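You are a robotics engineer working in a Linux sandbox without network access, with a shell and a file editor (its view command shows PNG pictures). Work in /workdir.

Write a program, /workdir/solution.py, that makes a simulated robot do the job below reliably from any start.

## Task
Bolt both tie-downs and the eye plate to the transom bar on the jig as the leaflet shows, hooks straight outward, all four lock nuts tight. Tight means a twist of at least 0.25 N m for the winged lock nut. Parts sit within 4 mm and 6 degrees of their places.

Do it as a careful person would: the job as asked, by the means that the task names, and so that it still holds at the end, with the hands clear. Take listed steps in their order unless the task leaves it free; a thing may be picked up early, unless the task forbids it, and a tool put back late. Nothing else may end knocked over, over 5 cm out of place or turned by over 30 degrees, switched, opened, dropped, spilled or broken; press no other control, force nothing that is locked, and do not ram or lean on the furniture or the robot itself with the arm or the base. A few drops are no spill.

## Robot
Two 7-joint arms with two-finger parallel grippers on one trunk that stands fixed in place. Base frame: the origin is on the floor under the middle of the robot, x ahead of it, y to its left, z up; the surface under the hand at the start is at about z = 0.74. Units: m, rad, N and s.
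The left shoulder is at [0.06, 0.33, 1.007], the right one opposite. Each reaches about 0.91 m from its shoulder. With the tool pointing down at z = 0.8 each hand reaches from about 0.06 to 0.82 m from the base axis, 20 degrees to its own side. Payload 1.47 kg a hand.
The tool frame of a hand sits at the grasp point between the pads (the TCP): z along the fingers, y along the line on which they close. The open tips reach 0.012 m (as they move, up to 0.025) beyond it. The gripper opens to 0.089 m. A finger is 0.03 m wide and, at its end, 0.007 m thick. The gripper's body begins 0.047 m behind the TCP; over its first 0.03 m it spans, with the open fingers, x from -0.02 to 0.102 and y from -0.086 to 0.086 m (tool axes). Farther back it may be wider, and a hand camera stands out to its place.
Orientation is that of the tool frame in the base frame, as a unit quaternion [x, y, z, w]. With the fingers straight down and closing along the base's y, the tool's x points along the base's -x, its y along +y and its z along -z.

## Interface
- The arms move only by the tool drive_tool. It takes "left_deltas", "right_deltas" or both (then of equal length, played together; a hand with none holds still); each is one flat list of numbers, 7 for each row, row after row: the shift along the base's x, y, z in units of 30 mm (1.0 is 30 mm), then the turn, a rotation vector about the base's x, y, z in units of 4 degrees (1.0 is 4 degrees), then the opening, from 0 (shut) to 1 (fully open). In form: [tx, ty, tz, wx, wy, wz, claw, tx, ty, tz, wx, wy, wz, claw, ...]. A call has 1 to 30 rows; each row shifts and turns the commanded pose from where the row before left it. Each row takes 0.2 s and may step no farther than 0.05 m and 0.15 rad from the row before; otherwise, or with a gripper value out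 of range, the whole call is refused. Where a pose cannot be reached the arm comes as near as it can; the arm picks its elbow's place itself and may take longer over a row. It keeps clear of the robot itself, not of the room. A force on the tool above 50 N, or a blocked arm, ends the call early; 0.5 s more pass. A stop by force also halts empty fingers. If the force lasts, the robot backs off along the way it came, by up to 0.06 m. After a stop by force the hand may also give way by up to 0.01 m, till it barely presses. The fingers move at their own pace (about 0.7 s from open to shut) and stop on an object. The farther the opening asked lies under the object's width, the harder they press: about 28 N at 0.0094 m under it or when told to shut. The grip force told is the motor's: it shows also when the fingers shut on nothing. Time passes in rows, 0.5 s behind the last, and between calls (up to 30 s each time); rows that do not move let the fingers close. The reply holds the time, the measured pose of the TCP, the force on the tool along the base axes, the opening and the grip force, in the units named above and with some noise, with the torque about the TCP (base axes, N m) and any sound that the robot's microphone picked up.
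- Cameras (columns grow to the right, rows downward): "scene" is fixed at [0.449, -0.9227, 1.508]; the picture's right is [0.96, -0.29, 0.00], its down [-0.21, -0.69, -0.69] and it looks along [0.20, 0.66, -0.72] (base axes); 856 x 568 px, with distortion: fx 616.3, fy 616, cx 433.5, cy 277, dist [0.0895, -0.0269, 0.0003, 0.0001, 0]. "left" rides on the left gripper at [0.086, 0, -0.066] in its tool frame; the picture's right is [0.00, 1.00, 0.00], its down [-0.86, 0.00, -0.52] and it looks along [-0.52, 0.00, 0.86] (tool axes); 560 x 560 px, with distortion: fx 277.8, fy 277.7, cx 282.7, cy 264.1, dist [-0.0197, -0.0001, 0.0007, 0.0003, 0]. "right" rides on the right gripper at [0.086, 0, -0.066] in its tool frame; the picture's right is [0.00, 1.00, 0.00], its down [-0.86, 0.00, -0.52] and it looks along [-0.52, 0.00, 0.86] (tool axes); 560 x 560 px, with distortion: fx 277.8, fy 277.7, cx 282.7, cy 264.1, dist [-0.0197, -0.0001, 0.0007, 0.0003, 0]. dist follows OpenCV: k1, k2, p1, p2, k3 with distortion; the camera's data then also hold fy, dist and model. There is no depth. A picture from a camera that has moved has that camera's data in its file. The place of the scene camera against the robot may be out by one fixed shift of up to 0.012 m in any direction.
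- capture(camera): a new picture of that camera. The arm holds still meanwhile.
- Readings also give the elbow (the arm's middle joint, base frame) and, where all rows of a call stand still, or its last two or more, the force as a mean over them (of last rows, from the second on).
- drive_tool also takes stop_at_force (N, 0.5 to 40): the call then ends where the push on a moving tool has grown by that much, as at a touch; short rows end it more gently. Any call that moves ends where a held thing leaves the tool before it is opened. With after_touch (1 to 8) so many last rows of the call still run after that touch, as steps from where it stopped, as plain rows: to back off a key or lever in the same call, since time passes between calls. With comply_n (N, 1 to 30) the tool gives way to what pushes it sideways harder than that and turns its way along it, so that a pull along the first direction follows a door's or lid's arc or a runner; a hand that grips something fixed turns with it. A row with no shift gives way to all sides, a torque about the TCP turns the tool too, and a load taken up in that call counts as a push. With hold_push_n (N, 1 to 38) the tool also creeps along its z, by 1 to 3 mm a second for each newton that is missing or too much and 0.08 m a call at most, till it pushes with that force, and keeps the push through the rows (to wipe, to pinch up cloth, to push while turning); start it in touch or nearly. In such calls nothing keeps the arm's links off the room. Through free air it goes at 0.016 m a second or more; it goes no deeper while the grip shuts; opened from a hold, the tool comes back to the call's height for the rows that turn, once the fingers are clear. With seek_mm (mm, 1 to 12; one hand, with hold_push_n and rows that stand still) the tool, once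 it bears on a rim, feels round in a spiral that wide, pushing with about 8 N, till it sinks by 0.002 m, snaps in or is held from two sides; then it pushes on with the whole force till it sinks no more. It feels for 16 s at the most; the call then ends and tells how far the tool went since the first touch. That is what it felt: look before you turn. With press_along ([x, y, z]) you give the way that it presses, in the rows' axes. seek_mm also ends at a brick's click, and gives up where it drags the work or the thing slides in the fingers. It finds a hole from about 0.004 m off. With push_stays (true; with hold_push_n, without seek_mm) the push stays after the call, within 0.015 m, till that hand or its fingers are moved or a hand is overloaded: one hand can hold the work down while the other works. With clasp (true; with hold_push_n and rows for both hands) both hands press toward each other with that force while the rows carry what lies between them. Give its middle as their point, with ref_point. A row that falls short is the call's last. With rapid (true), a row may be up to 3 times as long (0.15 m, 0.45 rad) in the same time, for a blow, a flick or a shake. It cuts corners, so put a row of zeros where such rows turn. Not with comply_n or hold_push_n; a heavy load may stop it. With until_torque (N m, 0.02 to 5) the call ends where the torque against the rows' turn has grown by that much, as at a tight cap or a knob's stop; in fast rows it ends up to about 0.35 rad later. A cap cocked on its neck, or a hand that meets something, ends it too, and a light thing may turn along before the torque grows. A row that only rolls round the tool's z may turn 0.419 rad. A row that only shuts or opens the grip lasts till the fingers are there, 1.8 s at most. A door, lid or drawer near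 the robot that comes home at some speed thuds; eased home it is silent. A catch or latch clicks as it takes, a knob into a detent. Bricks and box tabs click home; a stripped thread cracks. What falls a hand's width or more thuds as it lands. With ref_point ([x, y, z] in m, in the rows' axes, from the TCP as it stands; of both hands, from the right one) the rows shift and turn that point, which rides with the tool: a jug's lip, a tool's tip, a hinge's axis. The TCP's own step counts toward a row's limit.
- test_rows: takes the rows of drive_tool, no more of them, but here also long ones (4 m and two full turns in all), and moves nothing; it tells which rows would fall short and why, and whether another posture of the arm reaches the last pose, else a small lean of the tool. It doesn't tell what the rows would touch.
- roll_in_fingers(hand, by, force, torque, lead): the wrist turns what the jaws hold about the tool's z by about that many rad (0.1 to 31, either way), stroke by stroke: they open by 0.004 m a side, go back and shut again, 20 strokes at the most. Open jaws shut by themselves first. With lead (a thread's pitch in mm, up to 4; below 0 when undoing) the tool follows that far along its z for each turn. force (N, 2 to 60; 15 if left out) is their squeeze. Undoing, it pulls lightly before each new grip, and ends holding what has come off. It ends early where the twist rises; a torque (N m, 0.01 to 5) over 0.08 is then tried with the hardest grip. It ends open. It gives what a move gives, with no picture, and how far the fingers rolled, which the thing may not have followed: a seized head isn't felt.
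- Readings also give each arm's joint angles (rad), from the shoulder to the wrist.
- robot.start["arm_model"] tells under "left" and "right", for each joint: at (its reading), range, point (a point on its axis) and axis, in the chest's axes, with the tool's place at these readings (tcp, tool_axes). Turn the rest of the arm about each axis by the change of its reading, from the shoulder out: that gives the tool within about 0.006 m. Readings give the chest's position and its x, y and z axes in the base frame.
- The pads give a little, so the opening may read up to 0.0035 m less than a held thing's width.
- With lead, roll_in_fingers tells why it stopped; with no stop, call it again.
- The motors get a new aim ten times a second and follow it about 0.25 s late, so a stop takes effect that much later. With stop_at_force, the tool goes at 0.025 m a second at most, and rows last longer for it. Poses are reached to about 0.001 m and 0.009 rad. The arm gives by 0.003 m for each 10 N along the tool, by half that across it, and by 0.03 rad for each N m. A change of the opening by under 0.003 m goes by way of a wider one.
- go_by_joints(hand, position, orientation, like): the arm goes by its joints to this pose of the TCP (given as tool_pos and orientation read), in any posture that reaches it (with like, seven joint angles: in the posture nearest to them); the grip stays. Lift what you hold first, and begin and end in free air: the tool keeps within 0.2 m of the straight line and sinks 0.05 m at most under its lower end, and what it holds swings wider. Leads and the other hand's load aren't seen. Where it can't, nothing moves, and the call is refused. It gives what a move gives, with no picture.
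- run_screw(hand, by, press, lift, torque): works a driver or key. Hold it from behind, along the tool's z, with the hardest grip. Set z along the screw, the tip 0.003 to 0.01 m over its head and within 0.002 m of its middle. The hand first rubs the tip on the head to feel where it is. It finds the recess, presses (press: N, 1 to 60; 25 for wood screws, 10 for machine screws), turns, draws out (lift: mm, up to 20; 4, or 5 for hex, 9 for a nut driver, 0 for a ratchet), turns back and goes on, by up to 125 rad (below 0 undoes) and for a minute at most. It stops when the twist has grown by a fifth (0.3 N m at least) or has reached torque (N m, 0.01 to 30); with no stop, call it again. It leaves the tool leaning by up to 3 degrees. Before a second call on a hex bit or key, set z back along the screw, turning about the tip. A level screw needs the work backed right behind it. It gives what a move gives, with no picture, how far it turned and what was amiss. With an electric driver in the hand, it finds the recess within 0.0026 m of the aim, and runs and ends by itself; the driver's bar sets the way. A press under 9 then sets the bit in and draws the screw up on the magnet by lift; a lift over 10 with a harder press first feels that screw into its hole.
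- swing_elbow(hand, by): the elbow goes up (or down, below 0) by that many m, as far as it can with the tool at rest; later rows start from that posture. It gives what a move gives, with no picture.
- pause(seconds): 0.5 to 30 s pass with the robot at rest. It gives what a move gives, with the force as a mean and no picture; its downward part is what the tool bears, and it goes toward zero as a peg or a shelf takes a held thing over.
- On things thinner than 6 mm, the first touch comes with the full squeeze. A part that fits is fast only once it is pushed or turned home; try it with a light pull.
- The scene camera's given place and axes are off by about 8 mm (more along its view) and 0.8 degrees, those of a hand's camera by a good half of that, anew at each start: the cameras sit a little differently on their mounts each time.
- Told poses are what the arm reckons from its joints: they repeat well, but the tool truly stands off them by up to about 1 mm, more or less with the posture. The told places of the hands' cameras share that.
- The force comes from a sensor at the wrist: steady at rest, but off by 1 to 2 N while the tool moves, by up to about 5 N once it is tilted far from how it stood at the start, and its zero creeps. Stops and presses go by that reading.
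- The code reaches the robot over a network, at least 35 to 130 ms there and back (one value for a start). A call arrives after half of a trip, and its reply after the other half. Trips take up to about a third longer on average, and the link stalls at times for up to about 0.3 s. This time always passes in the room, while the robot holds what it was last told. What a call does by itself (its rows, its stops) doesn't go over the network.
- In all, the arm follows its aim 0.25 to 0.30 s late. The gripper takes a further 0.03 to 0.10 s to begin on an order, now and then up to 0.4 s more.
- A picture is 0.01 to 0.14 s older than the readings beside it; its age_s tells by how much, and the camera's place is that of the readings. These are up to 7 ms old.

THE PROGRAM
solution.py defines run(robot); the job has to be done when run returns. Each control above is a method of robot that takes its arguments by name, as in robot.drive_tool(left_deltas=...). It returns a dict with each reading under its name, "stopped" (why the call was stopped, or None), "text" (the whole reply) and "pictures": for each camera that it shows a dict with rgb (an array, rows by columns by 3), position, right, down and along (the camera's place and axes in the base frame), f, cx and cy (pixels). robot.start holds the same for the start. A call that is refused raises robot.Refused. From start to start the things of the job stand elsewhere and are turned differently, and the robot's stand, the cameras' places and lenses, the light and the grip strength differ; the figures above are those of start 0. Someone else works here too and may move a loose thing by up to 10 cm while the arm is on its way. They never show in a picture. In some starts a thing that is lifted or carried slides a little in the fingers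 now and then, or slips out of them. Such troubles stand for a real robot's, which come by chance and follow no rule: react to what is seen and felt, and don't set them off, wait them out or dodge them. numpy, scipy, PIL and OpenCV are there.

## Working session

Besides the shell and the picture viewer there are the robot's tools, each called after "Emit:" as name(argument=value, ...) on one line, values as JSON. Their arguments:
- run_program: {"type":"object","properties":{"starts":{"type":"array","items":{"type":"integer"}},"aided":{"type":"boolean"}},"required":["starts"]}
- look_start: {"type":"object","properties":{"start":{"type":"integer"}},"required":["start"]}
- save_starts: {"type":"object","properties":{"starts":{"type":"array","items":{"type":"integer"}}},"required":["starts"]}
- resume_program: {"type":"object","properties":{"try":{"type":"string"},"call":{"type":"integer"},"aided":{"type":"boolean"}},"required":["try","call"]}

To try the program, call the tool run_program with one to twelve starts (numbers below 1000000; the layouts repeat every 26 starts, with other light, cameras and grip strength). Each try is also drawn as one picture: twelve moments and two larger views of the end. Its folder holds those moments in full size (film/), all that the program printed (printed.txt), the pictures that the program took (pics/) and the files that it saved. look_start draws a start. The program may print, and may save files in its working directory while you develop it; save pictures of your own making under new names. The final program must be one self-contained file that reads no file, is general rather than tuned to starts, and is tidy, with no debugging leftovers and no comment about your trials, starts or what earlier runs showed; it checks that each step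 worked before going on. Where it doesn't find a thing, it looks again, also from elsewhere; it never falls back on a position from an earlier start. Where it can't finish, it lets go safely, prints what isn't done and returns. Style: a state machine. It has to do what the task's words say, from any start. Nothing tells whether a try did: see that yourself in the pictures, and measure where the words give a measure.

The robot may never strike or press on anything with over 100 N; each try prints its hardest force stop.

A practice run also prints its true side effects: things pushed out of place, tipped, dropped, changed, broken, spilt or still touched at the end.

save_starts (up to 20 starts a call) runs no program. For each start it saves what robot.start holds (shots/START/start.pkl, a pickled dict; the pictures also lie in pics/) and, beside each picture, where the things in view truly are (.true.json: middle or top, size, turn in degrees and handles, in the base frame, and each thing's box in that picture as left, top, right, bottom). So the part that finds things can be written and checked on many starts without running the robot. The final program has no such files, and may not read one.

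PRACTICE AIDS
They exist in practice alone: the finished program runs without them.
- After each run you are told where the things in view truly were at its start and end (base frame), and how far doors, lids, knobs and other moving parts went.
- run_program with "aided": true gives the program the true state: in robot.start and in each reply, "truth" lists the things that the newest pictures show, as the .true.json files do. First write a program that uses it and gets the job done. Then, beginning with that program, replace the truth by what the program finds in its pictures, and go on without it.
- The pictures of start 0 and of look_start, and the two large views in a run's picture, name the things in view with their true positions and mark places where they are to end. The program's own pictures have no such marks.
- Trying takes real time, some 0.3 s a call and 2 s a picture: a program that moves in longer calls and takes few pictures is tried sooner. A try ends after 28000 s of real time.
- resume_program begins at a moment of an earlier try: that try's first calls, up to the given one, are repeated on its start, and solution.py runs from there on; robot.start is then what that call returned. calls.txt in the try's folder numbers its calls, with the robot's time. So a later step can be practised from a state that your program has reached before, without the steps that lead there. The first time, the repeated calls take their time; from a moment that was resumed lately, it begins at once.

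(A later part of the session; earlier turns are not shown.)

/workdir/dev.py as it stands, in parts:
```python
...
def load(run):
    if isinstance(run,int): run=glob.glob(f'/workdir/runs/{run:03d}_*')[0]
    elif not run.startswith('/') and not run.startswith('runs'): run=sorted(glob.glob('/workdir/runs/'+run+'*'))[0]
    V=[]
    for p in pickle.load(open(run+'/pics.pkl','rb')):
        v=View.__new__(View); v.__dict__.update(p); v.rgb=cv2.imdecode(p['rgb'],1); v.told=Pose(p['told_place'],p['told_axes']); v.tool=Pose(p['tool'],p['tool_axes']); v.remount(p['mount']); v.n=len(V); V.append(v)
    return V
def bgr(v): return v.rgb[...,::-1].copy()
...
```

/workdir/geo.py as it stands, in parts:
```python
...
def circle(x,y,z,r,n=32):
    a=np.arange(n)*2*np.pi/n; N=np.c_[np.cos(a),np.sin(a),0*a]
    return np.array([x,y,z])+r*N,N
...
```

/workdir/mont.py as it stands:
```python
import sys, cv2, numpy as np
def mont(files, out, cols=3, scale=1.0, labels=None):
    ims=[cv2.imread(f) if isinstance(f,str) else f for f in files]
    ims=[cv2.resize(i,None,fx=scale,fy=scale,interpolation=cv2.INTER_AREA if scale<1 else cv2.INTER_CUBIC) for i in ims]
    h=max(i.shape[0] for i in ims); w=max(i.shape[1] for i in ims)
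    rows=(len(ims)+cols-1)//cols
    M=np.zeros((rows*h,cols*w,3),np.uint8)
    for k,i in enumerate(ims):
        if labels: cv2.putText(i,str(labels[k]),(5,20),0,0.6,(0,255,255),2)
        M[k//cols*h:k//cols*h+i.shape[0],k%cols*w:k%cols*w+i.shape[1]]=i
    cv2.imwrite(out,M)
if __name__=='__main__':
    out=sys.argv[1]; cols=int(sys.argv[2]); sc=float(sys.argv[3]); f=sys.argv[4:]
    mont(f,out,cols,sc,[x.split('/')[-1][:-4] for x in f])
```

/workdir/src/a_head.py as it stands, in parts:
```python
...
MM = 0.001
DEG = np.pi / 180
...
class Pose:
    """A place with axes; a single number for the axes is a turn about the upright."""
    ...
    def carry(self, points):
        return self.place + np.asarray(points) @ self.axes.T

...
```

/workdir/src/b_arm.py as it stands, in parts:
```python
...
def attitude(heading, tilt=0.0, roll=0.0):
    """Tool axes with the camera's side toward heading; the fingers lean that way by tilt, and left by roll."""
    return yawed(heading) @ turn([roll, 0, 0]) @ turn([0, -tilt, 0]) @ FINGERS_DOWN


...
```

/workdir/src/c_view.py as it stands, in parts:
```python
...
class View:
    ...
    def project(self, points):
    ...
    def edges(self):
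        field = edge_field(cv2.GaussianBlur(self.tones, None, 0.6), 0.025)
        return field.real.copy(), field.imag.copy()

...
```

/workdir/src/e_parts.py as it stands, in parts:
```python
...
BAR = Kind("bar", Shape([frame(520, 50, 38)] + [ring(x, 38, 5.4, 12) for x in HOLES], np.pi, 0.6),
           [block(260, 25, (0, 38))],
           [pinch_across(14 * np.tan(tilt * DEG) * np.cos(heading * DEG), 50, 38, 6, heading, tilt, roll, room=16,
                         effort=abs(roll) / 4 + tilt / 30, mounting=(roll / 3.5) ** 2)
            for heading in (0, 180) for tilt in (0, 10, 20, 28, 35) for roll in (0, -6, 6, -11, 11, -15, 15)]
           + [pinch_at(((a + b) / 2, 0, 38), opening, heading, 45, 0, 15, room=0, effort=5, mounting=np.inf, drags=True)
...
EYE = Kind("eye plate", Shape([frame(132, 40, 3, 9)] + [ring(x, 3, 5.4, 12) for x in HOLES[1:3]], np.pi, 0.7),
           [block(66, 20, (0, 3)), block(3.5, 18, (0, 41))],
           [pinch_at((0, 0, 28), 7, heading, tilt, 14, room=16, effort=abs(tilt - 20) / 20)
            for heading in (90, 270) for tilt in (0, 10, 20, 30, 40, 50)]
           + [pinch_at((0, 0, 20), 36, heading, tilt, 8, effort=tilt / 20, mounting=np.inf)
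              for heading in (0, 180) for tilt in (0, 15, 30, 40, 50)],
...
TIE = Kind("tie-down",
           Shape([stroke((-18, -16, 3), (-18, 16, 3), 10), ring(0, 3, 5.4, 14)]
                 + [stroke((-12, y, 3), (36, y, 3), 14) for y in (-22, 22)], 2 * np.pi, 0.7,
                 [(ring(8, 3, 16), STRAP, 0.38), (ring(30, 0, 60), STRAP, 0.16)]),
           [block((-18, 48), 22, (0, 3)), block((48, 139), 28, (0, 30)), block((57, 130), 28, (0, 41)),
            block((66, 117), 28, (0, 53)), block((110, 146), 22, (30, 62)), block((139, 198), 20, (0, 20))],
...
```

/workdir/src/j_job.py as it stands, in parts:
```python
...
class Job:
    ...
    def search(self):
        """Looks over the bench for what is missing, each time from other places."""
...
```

```bash
cd /workdir; export OMP_NUM_THREADS=1; cat > t.py <<'E'
from dev import *
R=pickle.load(open('qs.pkl','rb')); last={}
for n,s,t,q,p,ax in R:
    f=abs(q[4])>1.6
    if (n,s) in last and last[n,s][0]!=f: print(n,s,'FLIP' if f else 'back',last[n,s][1],np.round(last[n,s][2],1),'->',t,np.round(q,1))
    last[n,s]=(f,t,q)
E
python3 t.py | cut -c1-190; grep -h "refused" runs/02*/log.txt | cut -c1-260 | sed 's/^\[[0-9]* [0-9]*s\]//' | sort | uniq -c | sort -rn | head -5; cat x14.py
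```

```text
023_start18 left FLIP approach [ 0.1  1.1  0.5  1.1 -1.4  0.6  1.3] -> drag [-0.2  0.7  0.3  1.7 -1.7  0.4  1.8]
023_start18 left back drag [-0.2  0.7  0.3  1.7 -1.7  0.4  1.8] -> approach [-0.5  1.3  1.1  1.  -0.7  1.  -1. ]
025_start56 right FLIP wing nut review [-0.1 -0.   0.6  2.  -0.4  0.7  0.8] -> wing nut approach [ 0.6  0.5 -0.3  2.1  2.5  0.2 -2.5]
025_start58 right FLIP wing nut review [-0.1 -0.   0.6  2.  -0.4  0.7  0.8] -> wing nut approach [-0.   0.4 -0.1  2.2  1.6  0.6 -2.3]
025_start58 right back wing nut pick [-0.   0.4 -0.1  2.2  1.6  0.6 -2.3] -> wing nut approach [ 0.5  0.4 -0.4  2.1  0.2  0.7 -0.5]
025_start59 right FLIP wing nut review [-0.1 -0.   0.6  2.  -0.4  0.7  0.8] -> wing nut approach [-0.6  0.5  0.7  2.2 -2.3  0.4  2.2]
025_start59 right back wing nut approach [-0.6  0.5  0.7  2.2 -2.3  0.4  2.2] -> wing nut locate [-1.8  0.4  1.7  2.4 -1.   0.4  0.6]
026_start30 right FLIP drop 0 [ 0.1  0.5  0.2  1.7 -0.3  0.9  1.3] -> drop 0 [-0.5  0.2  0.7  2.3 -2.9  0.2  2.8]
026_start30 right back drop 1 [ 0.7  1.  -0.9  1.1 -2.3 -1.2  2.7] -> drop 1 [ 0.8  1.4 -1.8  1.1 -1.6 -1.7  3.1]
026_start30 right FLIP drop 1 [ 1.5  1.1 -1.5  2.7 -0.8 -1.2  1.3] ->  [ 0.6  0.5 -0.3  2.1  2.6  0.2 -2.5]
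026_start30 right back  [ 0.6  0.5 -0.3  2.1  2.6  0.2 -2.5] -> drop 3 [ 0.8  0.1 -0.5  2.4  0.1  0.2 -0.1]
026_start31 right FLIP drop 3 [ 0.8  0.4 -0.9  2.7 -0.4 -0.7  0.5] ->  [-0.3  1.4 -1.2  0.7 -2.  -1.5  2.4]
026_start31 right back drop 4 [ 0.4  1.1 -1.2  1.  -2.1 -1.4  2.6] -> drop 4 [ 0.4  1.4 -1.8  1.  -1.6 -1.7  3.1]
026_start31 right FLIP drop 6 [-0.7  0.7  0.6  1.4 -0.6  1.1  1.4] -> drop 6 [-1.1  0.3  0.7  2.2 -2.7  0.2  2.5]
026_start31 right back drop 6 [-1.1  0.3  0.7  2.2 -2.7  0.2  2.5] ->  [-0.   0.9  0.9  1.6 -0.8  0.7  0. ]
026_start31 right FLIP drop 7 [-0.3  0.5  0.6  1.7 -0.5  1.   1.4] -> drop 7 [-0.8  0.2  1.   2.3 -2.8  0.2  2.6]
026_start31 right back drop 7 [-0.8  0.2  1.   2.3 -2.8  0.2  2.6] -> again LOCATE [-1.5  0.6  1.6  2.3 -1.2  0.5  0.7]
026_start33 right FLIP drop 1 [-0.4  0.4  0.3  1.8 -0.4  0.9  1.3] -> drop 1 [-1.   0.1  0.9  2.4 -3.   0.2  2.9]
026_start33 right back  [-0.7  0.5  0.7  2.2 -2.4  0.4  2.2] -> drop 2 [-0.1 -0.1  0.1  2.6  0.1  0.2 -0.1]
026_start33 right FLIP drop 5 [-0.   0.5  0.3  1.6 -0.4  1.   1.3] -> drop 5 [-0.6  0.2  0.8  2.3 -2.9  0.2  2.7]
026_start33 right back drop 5 [-0.6  0.2  0.8  2.3 -2.9  0.2  2.7] -> again LOCATE [-1.3  0.6  1.5  2.3 -1.2  0.5  0.7]
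026_start34 right FLIP drop 3 [ 1.2  0.7 -1.   2.3 -0.7 -0.7  1. ] ->  [ 0.4  1.2 -1.1  1.2 -2.1 -1.3  2.6]
026_start34 right back drop 4 [ 0.6  1.4 -1.8  1.3 -1.6 -1.6  3.1] -> drop 4 [ 1.2  1.1 -1.5  2.7 -0.8 -1.2  1.3]
026_start34 right FLIP drop 5 [ 0.9  0.4 -0.8  2.5 -0.4 -0.7  0.6] ->  [ 0.2  1.  -0.8  1.2 -2.4 -1.2  2.1]
026_start34 right back drop 6 [ 0.4  1.  -0.9  1.  -2.3 -1.3  2.7] -> drop 6 [ 0.5  1.4 -1.8  1.  -1.6 -1.6  3.1]
026_start34 left FLIP drop 9 [-0.6  0.2  0.6  2.1  0.   0.8 -1.1] -> drop 9 [-0.6 -0.1  0.6  2.6  3.   0.2 -3. ]
026_start34 left back drop 9 [-0.6 -0.1  0.6  2.6  3.   0.2 -3. ] ->  [-1.9 -0.6  2.   2.2  1.3  0.7 -1.5]
026_start34 left FLIP drop 10 [-2.2 -1.1  2.2  0.8  1.   1.4 -1.4] -> drop 10 [-1.6 -0.7  2.2  2.   2.2  0.3 -1.8]
026_start34 left back drop 10 [-1.6 -0.7  2.2  2.   2.2  0.3 -1.8] -> again LOCATE [-1.5 -0.6  2.1  1.9  1.   0.5 -0.6]
026_start34 right FLIP drop 14 [ 1.2  0.6 -1.2  2.6 -0.6 -0.8  0.8] -> again LOCATE [ 1.1  0.6 -1.4  2.  -1.9 -0.8  2. ]
026_start34 right back again LOCATE [ 1.3  0.7 -1.5  2.  -1.9 -0.8  2.2] -> again APPROACH [-0.1  0.2  0.2  2.4 -0.4  0.2  0.4]
026_start53 right FLIP drop 0 [-0.1  0.5  0.3  1.6 -0.4  1.   1.3] -> drop 0 [-0.9  0.3  0.8  2.3 -2.7  0.2  2.5]
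026_start53 right back drop 0 [-0.9  0.3  0.8  2.3 -2.7  0.2  2.5] ->  [-0.9  0.6  0.7  1.9 -0.5  0.8  1.8]
026_start53 right FLIP drop 1 [-0.4  0.7  0.8  1.6 -0.7  1.1  1.5] -> drop 1 [-0.9  0.4  1.   2.3 -2.6  0.3  2.4]
026_start53 right back drop 1 [-0.9  0.4  1.   2.3 -2.6  0.3  2.4] ->  [ 0.2  0.7  0.4  1.7 -0.3  0.9  1.5]
026_start53 right FLIP drop 2 [ 0.2  0.5  0.4  1.6 -0.4  1.   1.3] -> drop 2 [-0.3  0.2  0.7  2.3 -2.8  0.2  2.7]
026_start53 right back drop 2 [-0.3  0.2  0.7  2.3 -2.8  0.2  2.7] ->  [-0.5  1.3  1.1  1.  -0.9  1.  -0.5]
026_start53 right FLIP drop 3 [-0.1  1.2  0.7  0.5 -0.8  1.5  1.3] -> drop 3 [-0.7  0.7  0.8  1.8 -2.1  0.2  1.7]
026_start53 right back drop 3 [-0.7  0.7  0.8  1.8 -2.1  0.2  1.7] ->  [-0.6  0.6  1.   2.1 -1.   0.5  0.6]
026_start53 right FLIP drop 4 [ 0.4  1.2  0.7  0.6 -0.8  1.4  1.3] -> drop 4 [-0.2  0.7  0.8  1.9 -2.2  0.2  1.8]
026_start53 right back drop 4 [-0.2  0.7  0.8  1.9 -2.2  0.2  1.8] -> again LOCATE [-0.3  0.6  0.9  1.8 -0.9  0.5  0.5]
026_start53 right FLIP drop 6 [ 1.2  0.7 -1.2  2.5 -0.7 -0.8  0.9] -> again LOCATE [ 0.9  0.5 -1.1  1.8 -2.1 -0.7  2.2]
026_start53 right back again LOCATE [ 1.2  0.6 -1.2  1.8 -2.2 -0.7  2.4] -> again APPROACH [ 0.   0.4  0.2  2.2 -0.3  0.4  0.2]
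026_start65 right FLIP drop 7 [-0.1  0.4  0.3  1.9 -0.3  0.9  1.3] -> drop 7 [-0.8  0.1  0.9  2.4 -3.1  0.2  3. ]
026_start65 left FLIP drop 10 [ 0.6  0.6 -0.4  1.5  0.5  1.  -1.3] -> drop 10 [ 1.   0.3 -0.7  2.2  2.8  0.2 -2.6]
026_start65 right back drop 7 [-0.8  0.1  0.9  2.4 -3.1  0.2  3. ] ->  [-0.1  0.4  0.2  2.1 -0.2  0.3  0.3]
026_start65 right FLIP drop 12 [ 0.3  1.   0.3  0.9 -0.5  1.3  1.2] -> drop 12 [-0.1  0.5  0.5  1.9 -2.5  0.1  2.2]
028_start115 right FLIP gold washer locate [-0.5  0.5  0.5  1.7 -0.5  1.   1.3] -> gold washer locate [-1.1  0.2  0.9  2.3 -2.9  0.2  2.7]
028_start115 right back gold washer recover [ 0.   1.3 -1.4  0.6 -1.7 -1.7  1.8] -> gold washer locate [ 0.8  1.  -1.5  1.9 -1.6 -1.   2. ]
028_start115 right FLIP gold washer locate [ 0.8  1.  -1.5  1.9 -1.6 -1.   2. ] -> gold washer recover [ 0.   1.3 -1.4  0.5 -1.7 -1.6  1.9]
028_start117 right FLIP bar check [ 0.9  0.6 -0.8  2.1 -0.8 -0.5  1. ] -> eye plate approach [ 0.4  0.8 -1.1  1.7 -2.1 -0.8  2.6]
028_start117 right back eye plate pick [ 0.4  0.9 -1.   1.7 -2.1 -0.8  2.6] -> eye plate recover [ 0.7  1.4 -1.8  0.9 -1.5 -1.5  3.1]
028_start117 right FLIP eye plate recover [ 0.7  1.4 -1.8  0.9 -1.5 -1.5  3.1] -> eye plate recover [ 0.7  1.4 -1.7  0.8 -1.6 -1.4  3.1]
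028_start117 right back eye plate recover [ 0.7  1.4 -1.7  0.8 -1.6 -1.4  3.1] -> eye plate recover [ 0.6  1.4 -1.7  0.8 -1.5 -1.4  3.1]
028_start117 right FLIP eye plate recover [ 0.6  1.5 -1.7  0.8 -1.5 -1.4  3.1] -> eye plate recover [ 0.6  1.5 -1.6  0.7 -1.6 -1.3  3.1]
028_start117 right back eye plate recover [ 0.6  1.5 -1.6  0.7 -1.6 -1.3  3.1] -> eye plate recover [ 0.6  1.5 -1.6  0.8 -1.5 -1.3  3.1]
028_start117 right FLIP eye plate recover [ 0.6  1.5 -1.6  0.8 -1.5 -1.3  3.1] -> eye plate recover [ 0.6  1.5 -1.5  0.7 -1.6 -1.3  3.1]
028_start117 right back eye plate recover [ 0.6  1.5 -1.5  0.7 -1.6 -1.3  3.1] -> eye plate recover [ 0.6  1.5 -1.6  0.7 -1.5 -1.3  3.1]
028_start117 right FLIP eye plate recover [ 0.5  1.5 -1.6  0.6 -1.6 -1.2  3.1] -> eye plate recover [ 0.5  1.5 -1.6  0.6 -1.6 -1.2  3.1]
028_start118 right FLIP tie-down locate [ 0.9  0.4 -0.3  2.1 -1.6  0.8  2.4] -> tie-down locate [-1.   1.1  1.1  1.6 -2.9 -0.5  1.5]
028_start119 right FLIP bar locate [ 0.1  1.   0.3  0.7 -0.3  1.4  1.8] -> bar locate [ 0.6  0.5  0.1  1.9 -1.6  0.8  2.3]
028_start119 right back bar recover [ 0.6  1.2 -1.3  0.5 -1.6 -1.2  2.6] -> bar recover [ 0.7  1.2 -1.4  0.5 -1.6 -1.2  2.6]
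028_start119 right FLIP bar recover [ 0.6  1.2 -1.4  0.4 -1.6 -1.2  2.7] -> bar recover [ 0.8  1.1 -1.4  0.9 -1.6 -1.3  2.5]
028_start121 right FLIP bar locate [ 0.1  0.7  0.2  1.2 -0.2  1.2  1.8] -> bar locate [ 0.7  0.4 -0.1  2.1 -1.6  0.8  2.4]
028_start123 right FLIP wing nut review [-0.   0.   0.6  2.  -0.4  0.7  0.8] -> wing nut approach [ 0.5  0.4 -0.3  2.2  2.5  0.2 -2.5]
028_start123 right back wing nut pick [ 0.5  0.4 -0.4  2.2  2.6  0.3 -2.5] -> wing nut approach [-0.1  0.3  0.2  2.3 -0.2  0.4  0.3]
028_start124 left FLIP gold washer locate [-0.   0.6  0.4  1.8  1.4  0.6 -2.2] -> gold washer locate [ 1.3  1.1 -0.4  1.1  2.2 -0.8 -1.2]
028_start124 left back gold washer recover [ 0.1  1.4  1.5  0.5  1.6 -1.4 -2.9] -> gold washer recover [ 0.1  1.4  1.6  0.5  1.6 -1.4 -2.9]
028_start124 left FLIP gold washer recover [ 0.1  1.4  1.5  0.5  1.6 -1.5 -2.8] -> gold washer recover [ 0.1  1.4  1.5  0.5  1.6 -1.5 -2.9]
028_start124 left back gold washer recover [ 0.1  1.4  1.5  0.5  1.6 -1.5 -2.9] -> gold washer recover [ 0.1  1.4  1.5  0.4  1.6 -1.5 -2.9]
028_start124 left FLIP gold washer recover [ 0.1  1.4  1.6  0.5  1.6 -1.5 -2.9] -> gold washer recover [ 0.1  1.4  1.5  0.5  1.6 -1.5 -2.9]
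028_start124 left back gold washer recover [ 0.1  1.4  1.5  0.5  1.6 -1.5 -2.9] -> gold washer recover [ 0.1  1.4  1.6  0.5  1.6 -1.5 -2.9]
     23  SETBACK RECOVER drive_tool was refused: row 1 steps farther than a row can; nothing moved
      4  SETBACK CHECK drive_tool was refused: row 1 steps farther than a row can; nothing moved
      3  SETBACK FINISH drive_tool was refused: row 1 steps farther than a row can; nothing moved
# flat pinch variants
import random
def main(job):
    key=int(job.arms[0].pose.place[2]*1e4); random.seed(key)
    job.survey(); job.search(); B=job.bench
    for K in (GOLD,WIDE):
        job.plan=job.planner.next_step(K); t=job.thing; arm=job.arm
        job.approach(); job.pick()
        O=Obstacles(B.besides(t)); S=B.spots
        g=O.gaps(S+0.005*UP,0.09); d=np.hypot(*(S-arm.shoulder).T[:2]); spot=S[np.argmax(g-np.abs(d-0.56)*0.4)]
        job.plan.goal=Pose(spot,(arm.pose@job.held).yaw); job.plan.seat=None; job.set_down()
        combos=list(product((0,8,20,35),(0,1.5,4),('direct','staged','light'))); random.shuffle(combos)
        for tilt,press,how in combos[:18]:
            W=2*K.blocks[0][1,0]/0.9
            try:
                t.pose=Pose(t.pose.place,arm.outward(t.pose.place)); gr=job.plan.grasp=pinch_flat(W/MM,0,tilt,room=7)
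                if job.approach() is not State.PICK:
                    if not job.look_around(): break
                    t.pose=Pose(t.pose.place,arm.outward(t.pose.place)); job.approach()
                tool=t.pose@gr.tool
                if not lower(arm,tool,5,4*MM): arm.move(arm.aim-gr.sink*UP,step=.5*MM,stop_at_force=3)
                if press: arm.move(arm.aim-press*MM*UP,rest=1)
                f0=arm.reading('ft_force')[2]; z0=(arm.pose.place-tool.place)[2]/MM; ws=[]
                for w in dict(direct=[-5.5],staged=[1.5,-2,-5.5],light=[.5,-3])[how]:
                    arm.grip(W+w*MM); ws.append(round((arm.width-W)/MM,1))
                f1=arm.reading('ft_force')[2]; gf=arm.reading('grip_force'); ok=arm.width>W-2*MM
                if random.random()<.3: TAG[0]=f'gripped {ok} {tilt}'; arm.picture(); TAG[0]=''
                arm.move(arm.aim+0.03*UP,step=0.005); ok2=arm.width>W-2*MM
                arm.move(arm.aim+0.05*UP,arm.aim+0.05*UP+[0,.06,0],arm.aim+0.05*UP-[0,.06,0],arm.aim,step=.04); ok3=arm.width>W-2*MM
                dbg('TRIAL',K.name[:4],tilt,press,how,int(ok),int(ok2),int(ok3),ws,z0,f0,f1,gf)
                arm.move(tool+1.5*MM*UP,step=.01,rest=1)
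            except Trouble as e:
                dbg('TRIAL',K.name[:4],tilt,press,how,0,0,0,e)
            try: arm.grip(W+8*MM); arm.move(arm.aim+0.03*UP)
            except Trouble: arm.grip(W+8*MM); arm.move(arm.aim+0.03*UP)
        t.seat=B.seat_for(t)
```

```bash
cd /workdir; export OMP_NUM_THREADS=1; grep -h -e "-----" -e SETBACK -e found runs/028_start123/log.txt | cut -c1-170 | tail -32; cat t2.py; cat > t.py <<'E'
from dev import *
import re
S=[]
for d in sorted(glob.glob('runs/02[5-8]_start*')):
    if not os.path.exists(d+'/log.txt'): continue
    k=None
    for l in open(d+'/log.txt'):
        if '-----' in l: k=l.split('----- ')[1].split()[0]
        if '] seat' in l:
            x=re.sub(r'[\[\]]',' ',l.split('] seat')[1]).split(); S.append((k,d[5:],*map(float,x)))
for k in sorted({s[0] for s in S}):
    X=np.array([s[2:] for s in S if s[0]==k]); print(k,len(X),'dist',np.percentile(np.hypot(X[:,0],X[:,1]),[50,90,99,100]).round(1),'support',np.percentile(X[:,3],[0,2,10,50]).round(2))
print([s for s in S if s[5]<0.5 or np.hypot(s[2],s[3])>4])
E
python3 t.py
```

```text
[319 558s] found wing nut (629.2 -44.3 740.0 y51.1 t0.0) (627.8 -43.4 740.0 y58.2 t0.0) 0.68
[319 558s] ----- bar None right (-2.8 3.7 41.6 y10.3 t37.7) 9.59 (803.1 -170.9 740.0 y60.0 t0.0)
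[332 598s] ----- bar 0 right (-3.2 0.0 33.0 y0.0 t28.0) 1.87 (684.0 -65.5 761.8 y90.0 t0.0)
[353 632s] ----- eye plate 0 right (0.0 3.7 38.1 y-90.0 t20.0) 0.81 (684.0 -65.5 799.8 y90.0 t0.0)
[377 668s] ----- tie-down 1 left (98.5 -0.0 36.2 y180.0 t40.0) 3.65 (684.0 54.5 799.8 y90.0 t0.0)
[385 686s] SETBACK PICK the fingers met something on their way down to the tie-down
[396 708s] found tie-down (805.6 481.5 740.0 y-102.4 t0.0) (805.0 481.1 740.0 y-102.6 t0.0) 0.97
[396 708s] ----- tie-down 1 left (98.0 -0.0 36.2 y180.0 t30.0) 3.78 (684.0 54.5 799.8 y90.0 t0.0)
[433 779s] found rack of gold washers (558.6 -144.5 740.0 y96.9 t0.0) (557.5 -144.5 740.0 y96.8 t0.0) 0.81
[433 779s] found tie-down (733.6 -426.1 740.0 y9.1 t0.0) (733.5 -426.0 740.0 y9.4 t0.0) 0.96
[433 779s] found wing nut (614.7 -272.8 740.0 y12.9 t0.0) (615.4 -272.3 740.0 y12.6 t0.0) 0.76
[433 779s] found wing nut (544.7 -461.2 740.0 y171.9 t0.0) (545.5 -460.7 740.0 y172.1 t0.0) 0.73
[433 779s] found wing nut (659.0 -442.6 740.0 y22.8 t0.0) (656.2 -443.7 740.0 y22.8 t0.0) 0.74
[433 779s] found wing nut (627.8 -43.4 740.0 y58.2 t0.0) (629.1 -44.9 740.0 y65.9 t0.0) 0.64
[433 779s] ----- tie-down None right (89.2 0.0 35.4 y0.0 t20.0) 3.87 (730.5 -468.9 740.0 y85.0 t0.0)
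[444 804s] SETBACK SET_DOWN the part has slipped out of the fingers
[455 824s] found tie-down (731.7 -428.4 833.2 y12.5 t0.7) (738.9 -430.2 740.0 y10.2 t0.0) 0.98
[455 824s] ----- tie-down None right (88.0 0.0 36.2 y0.0 t30.0) 4.09 (721.6 -465.9 740.0 y75.0 t0.0)
[469 860s] ----- tie-down 0 right (93.0 0.0 31.6 y180.0 t0.0) 2.01 (683.9 -185.5 799.8 y-90.0 t0.0)
[495 907s] ----- gold washer 3 right (0.8 -0.9 24.2 y-50.0 t20.0) 2.84 (684.0 54.5 802.8 y80.0 t0.0)
[517 938s] ----- gold washer 2 left (-1.2 -0.2 24.2 y-170.0 t20.0) 2.89 (684.0 -17.5 802.8 y140.0 t0.0)
[557 992s] ----- gold washer 0 right (0.2 -1.2 24.2 y-80.0 t20.0) 2.90 (683.9 -185.5 802.8 y90.0 t0.0)
[580 1026s] ----- gold washer 1 right (0.2 -1.2 24.2 y-80.0 t20.0) 2.78 (683.9 -113.5 802.8 y100.0 t0.0)
[602 1054s] ----- wing nut 0 right (0.0 0.0 29.5 y180.0 t0.0) 0.97 (683.9 -185.5 804.8 y-120.0 t0.0)
[669 1193s] ----- wing nut 1 right (0.7 0.0 30.0 y0.0 t10.0) 1.97 (683.9 -113.5 804.8 y50.0 t0.0)
[750 1358s] found wing nut (615.4 -272.3 740.0 y12.6 t0.0) (615.2 -272.6 740.0 y12.8 t0.0) 0.74
[750 1358s] found wing nut (629.1 -44.9 740.0 y65.9 t0.0) (629.0 -45.5 740.0 y66.1 t0.0) 0.68
[750 1358s] ----- wing nut None right (-8.6 0.0 29.8 y0.0 t45.0) 5.82 (547.1 -270.9 740.0 y-0.0 t0.0)
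[763 1383s] ----- wing nut 2 right (0.7 0.0 30.0 y0.0 t10.0) 2.52 (684.0 -17.5 804.8 y80.0 t0.0)
[850 1559s] found wing nut (629.0 -45.5 740.0 y66.1 t0.0) (627.5 -43.7 740.0 y58.3 t0.0) 0.64
[850 1559s] SETBACK CHOOSE no way is left to mount the wing nut
[850 1559s] SETBACK CHOOSE no way is left to mount the wing nut
from dev import *
import multiprocessing as mp
KS=[globals()[k] for k in sys.argv[1:] if not k.isdigit()]; I=[int(k) for k in sys.argv[1:] if k.isdigit()] or range(26)
def d(p): return f'{p.arm.side[0]}{"D" if p.grasp.drags else "W" if abs(p.grasp.width-.042)<1e-4 else ""}{np.arccos(min(1,-p.grasp.lifted.tool.axes[2,2]))/DEG:.0f}'+(f'/{np.arcsin(abs(p.grasp.tool.axes[2,1]))/DEG:.0f}' if p.grasp.flush else '')+f':{p.cost:.0f}'
def job(i):
    B=bench(i); P=Planner(fake_arms(),B); s=f'{i:2d}'; t0=time.time(); B.spots
    for K in LEAFLET_ORDER:
        if K in KS: s+=' | '+K.name[:3]
        while B.waiting(K):
            t=B.waiting(K)[0]
            if K in KS:
                p=P.next_step(K)
                if p.thing is None: s+=' --'
                else:
                    t=p.thing; s+=' '+('' if t.kind is K else '['+t.kind.name[:3]+']')+d(p)
                    if p.seat is None: t.pose=p.goal; t.shifts+=1; s+='>'; continue
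            t.seat=B.seat_for(t); t.pose=B.seat_pose(K,t.seat)
    return s.replace('> ','>')+f' {time.time()-t0:.0f}s'
with mp.Pool(2) as p: print('\n'.join(p.map(job,I,1)))
again 7 dist [0.4 1.3 1.5 1.5] support [0.6  0.6  0.6  0.76]
bar 23 dist [0.7 1.5 3.  3.3] support [0.19 0.29 0.46 0.78]
bolt 103 dist [0.7 1.9 2.4 2.4] support [0.28 0.38 0.78 1.  ]
eye 20 dist [0.7 2.6 5.2 5.7] support [0.19 0.33 0.81 0.98]
gold 50 dist [0.6 1.5 3.5 3.5] support [0.51 0.52 0.75 1.  ]
tie-down 36 dist [0.8 1.3 1.6 1.7] support [0.41 0.78 1.   1.  ]
wide 95 dist [0.8 1.7 2.5 2.6] support [0.25 0.64 0.96 1.  ]
wing 47 dist [0.6 1.2 2.  2.1] support [0.38 0.41 0.56 0.75]
[('eye', '025_start53', 3.98, 4.1, 0.0, 0.19), ('bar', '025_start57', 0.18, -0.63, 0.0, 0.19), ('wing', '025_start58', 0.56, -0.89, 0.0, 0.41), ('tie-down', '025_start78', -0.28, -0.25, 0.0, 0.41), ('wing', '025_start88', -0.63, -1.72, 0.0, 0.38), ('bar', '026_start30', -0.48, 0.6, 0.0, 0.46), ('bar', '026_start33', -0.3, -0.15, 0.0, 0.41), ('bolt', '028_start116', 0.09, 1.89, 0.0, 0.28), ('bolt', '028_start116', 0.12, -0.87, 0.0, 0.38), ('bolt', '028_start116', 0.04, -1.06, 0.0, 0.34), ('bolt', '028_start116', 0.14, 1.92, 0.0, 0.41), ('wide', '028_start116', -1.03, 0.61, 0.0, 0.25), ('wide', '028_start116', -1.29, -2.2, 0.0, 0.25), ('bar', '028_start123', -2.11, 0.12, 0.0, 0.48), ('wing', '028_start123', -2.12, 0.11, 0.0, 0.43)]
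```

```bash
cd /workdir; grep -H -A3 -e "left the tool" -e "not in the fingers" runs/02[0-58]_*/log.txt runs/01*/log.txt 2>/dev/null | grep -e "left the tool" -e "not in the f" -e "recover" -e SOUND | cut -c6-200 | head -50
```

```text
022_start53/log.txt:[365 620s]   stopped: stopped in row 10 (right hand): the held thing left the tool; the commanded pose is now the measured one
022_start53/log.txt-[365 620s]   SOUND ['heard: thud']
022_start53/log.txt-[368 623s] recover False TRUE[ 47.8 -69.3 -93.4] y11.6 t0
022_start56/log.txt:[431 670s]   stopped: stopped in row 3 (right hand): the held thing left the tool; the commanded pose is now the measured one
022_start56/log.txt-[434 674s] recover False TRUE?
022_start58/log.txt:[130 210s]   stopped: stopped in row 6 (left hand): the held thing left the tool; the commanded pose is now the measured one
022_start58/log.txt-[133 212s] recover False TRUE[ -1.4  -1.8 -24.5] y0.2 t0
022_start73/log.txt:[168 281s]   stopped: stopped in row 6 (left hand): the held thing left the tool; the commanded pose is now the measured one
022_start73/log.txt-[171 284s] recover False TRUE[  2.6  -1.2 -24. ] y6.7 t0
025_start58/log.txt:[492 792s]   stopped: stopped in row 20 (right hand): the held thing left the tool; the commanded pose is now the measured one
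025_start58/log.txt-[492 792s]   SOUND ['heard: thud']
025_start58/log.txt-[495 795s] recover False (663.1 -213.2 875.8 y49.9 t0.4) TRUE?
025_start58/log.txt:[565 902s]   stopped: stopped in row 7 (left hand): the held thing left the tool; the commanded pose is now the measured one
025_start58/log.txt-[568 905s] recover False (619.4 42.2 813.3 y121.1 t1.1) TRUE?
025_start73/log.txt:[174 292s]   stopped: stopped in row 13 (right hand): the held thing left the tool; the commanded pose is now the measured one
025_start73/log.txt-[177 295s] recover False (652.5 -3.1 835.4 y42.0 t2.2) TRUE[ 21.5  39.1 -81.4] y81.0 t90
025_start87/log.txt:[115 192s]   stopped: stopped in row 8 (right hand): the held thing left the tool; the commanded pose is now the measured one
025_start87/log.txt-[118 196s] recover False (556.6 -56.4 833.3 y84.7 t0.3) TRUE[ -31.5   13.4 -111.8] y55.3 t107
028_start107/log.txt:[612 1068s]   stopped: stopped in row 2 (right hand): the held thing left the tool; the commanded pose is now the measured one
028_start107/log.txt-[615 1071s] recover False (736.2 -236.0 814.3 y170.0 t0.2) TRUE[-1.1  1.  -9.3] y64.0 t0
028_start115/log.txt:[488 936s]   stopped: stopped in row 1 (right hand): the held thing left the tool; the commanded pose is now the measured one
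028_start115/log.txt-[491 939s] recover False (642.3 -421.5 740.0 y127.9 t0.0) TRUE[-0.3  2.5  0. ] y-12.9 t0
028_start123/log.txt:[167 275s]   stopped: stopped in row 14 (right hand): the held thing left the tool; the commanded pose is now the measured one
028_start123/log.txt-[170 278s] recover False (607.7 23.0 835.6 y38.7 t3.5) TRUE[-11.8 105.  -95.6] y28.3 t0
028_start123/log.txt:[186 312s]   stopped: stopped in row 1 (right hand): the held thing left the tool; the commanded pose is now the measured one
028_start123/log.txt-[189 314s] recover False (594.9 127.4 740.0 y31.9 t0.0) TRUE[ 3.1 -0.4  0. ] y36.1 t0
028_start123/log.txt:[211 366s]   stopped: stopped in row 3 (right hand): the held thing left the tool; the commanded pose is now the measured one
028_start123/log.txt-[214 368s] recover False (596.1 125.6 743.9 y42.1 t0.1) TRUE[ 1.9 -0.6 -3.9] y26.9 t0
028_start123/log.txt:[444 804s]   stopped: stopped in row 7 (right hand): the held thing left the tool; the commanded pose is now the measured one
028_start123/log.txt-[444 804s]   SOUND ['heard: thud']
028_start123/log.txt-[447 807s] recover False (731.7 -428.4 833.2 y12.5 t0.7) TRUE[  9.2  -5.3 -92.3] y-2.5 t0
028_start124/log.txt:[429 736s]   stopped: stopped in row 2 (left hand): the held thing left the tool; the commanded pose is now the measured one
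028_start124/log.txt-[432 738s] recover False (685.5 154.3 802.8 y80.0 t0.0) TRUE[-0.5 -0.3  0.2] y-1.0 t0
017_start52/log.txt:[301 489s]   stopped: stopped in row 8 (right hand): the held thing left the tool; the commanded pose is now the measured one
017_start52/log.txt:[301 489s] TROUBLE the right arm was stopped on its way: stopped in row 8 (right hand): the held thing left the tool; the commanded pose is now the measured one
```

```bash
cd /workdir; export OMP_NUM_THREADS=1
mkdir -p old/v4; cp src/*.py old/v4/; cat > t10.py <<'E'
"in-hand sighting test"
from dev import *
import re
def cases():
  for d in sorted(glob.glob('runs/02[5-8]_start*')):
    if not os.path.exists(d+'/log.txt'): continue
    L=open(d+'/log.txt').read().split('\n'); V=None
    for i,l in enumerate(L):
        m=re.search(r'\[(\d+) .*----- (bar|eye plate|tie-down) (\d) (\w+) \((\S+) (\S+) (\S+) y(\S+) t(\S+)\)',l)
        if not m: continue
        V=V or load(d); c0=int(m[1]); nxt=next((int(x[1:].split()[0]) for x in L[i+1:] if '-----' in x),1e9)
        vs=[v for v in V if c0<v.call<=nxt and v.tag.endswith('align')]
        if vs: yield d[5:],{'bar':BAR,'eye plate':EYE,'tie-down':TIE}[m[2]],int(m[3]),Pose(np.array(m.group(5,6,7),float)*MM,attitude(float(m[8])*DEG,float(m[9])*DEG)),vs[0],[v for v in V if c0<v.call<=nxt]
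C=[]
for n,K,seat,tool,v,vs in cases(): C.append((n,K.name,seat,tool,v))
pickle.dump([(n,k,s,(t.place,t.axes),v.n) for n,k,s,t,v in C],open('held.pkl','wb'))
ims=[]
for n,k,s,t,v in C:
    K={x.name:x for x in (BAR,EYE,TIE)}[k]
    if sum(x[0]==k for x in ims)<4:
        im=bgr(v); P=v.tool@t.inverse
        for q in v.project(P.carry(K.shape.edges[:,:3])): cv2.circle(im,tuple(np.int32(q)),1,(0,0,255),-1)
        ims.append((k,cv2.resize(im,(400,400),interpolation=cv2.INTER_AREA)))
ims.sort(key=lambda x:x[0]); I=[x[1] for x in ims]
cv2.imwrite('view/a.png',np.vstack([np.hstack(I[k:k+4]) for k in (0,4,8)])); print(len(C))
E
python3 t10.py
```

```text
79
```

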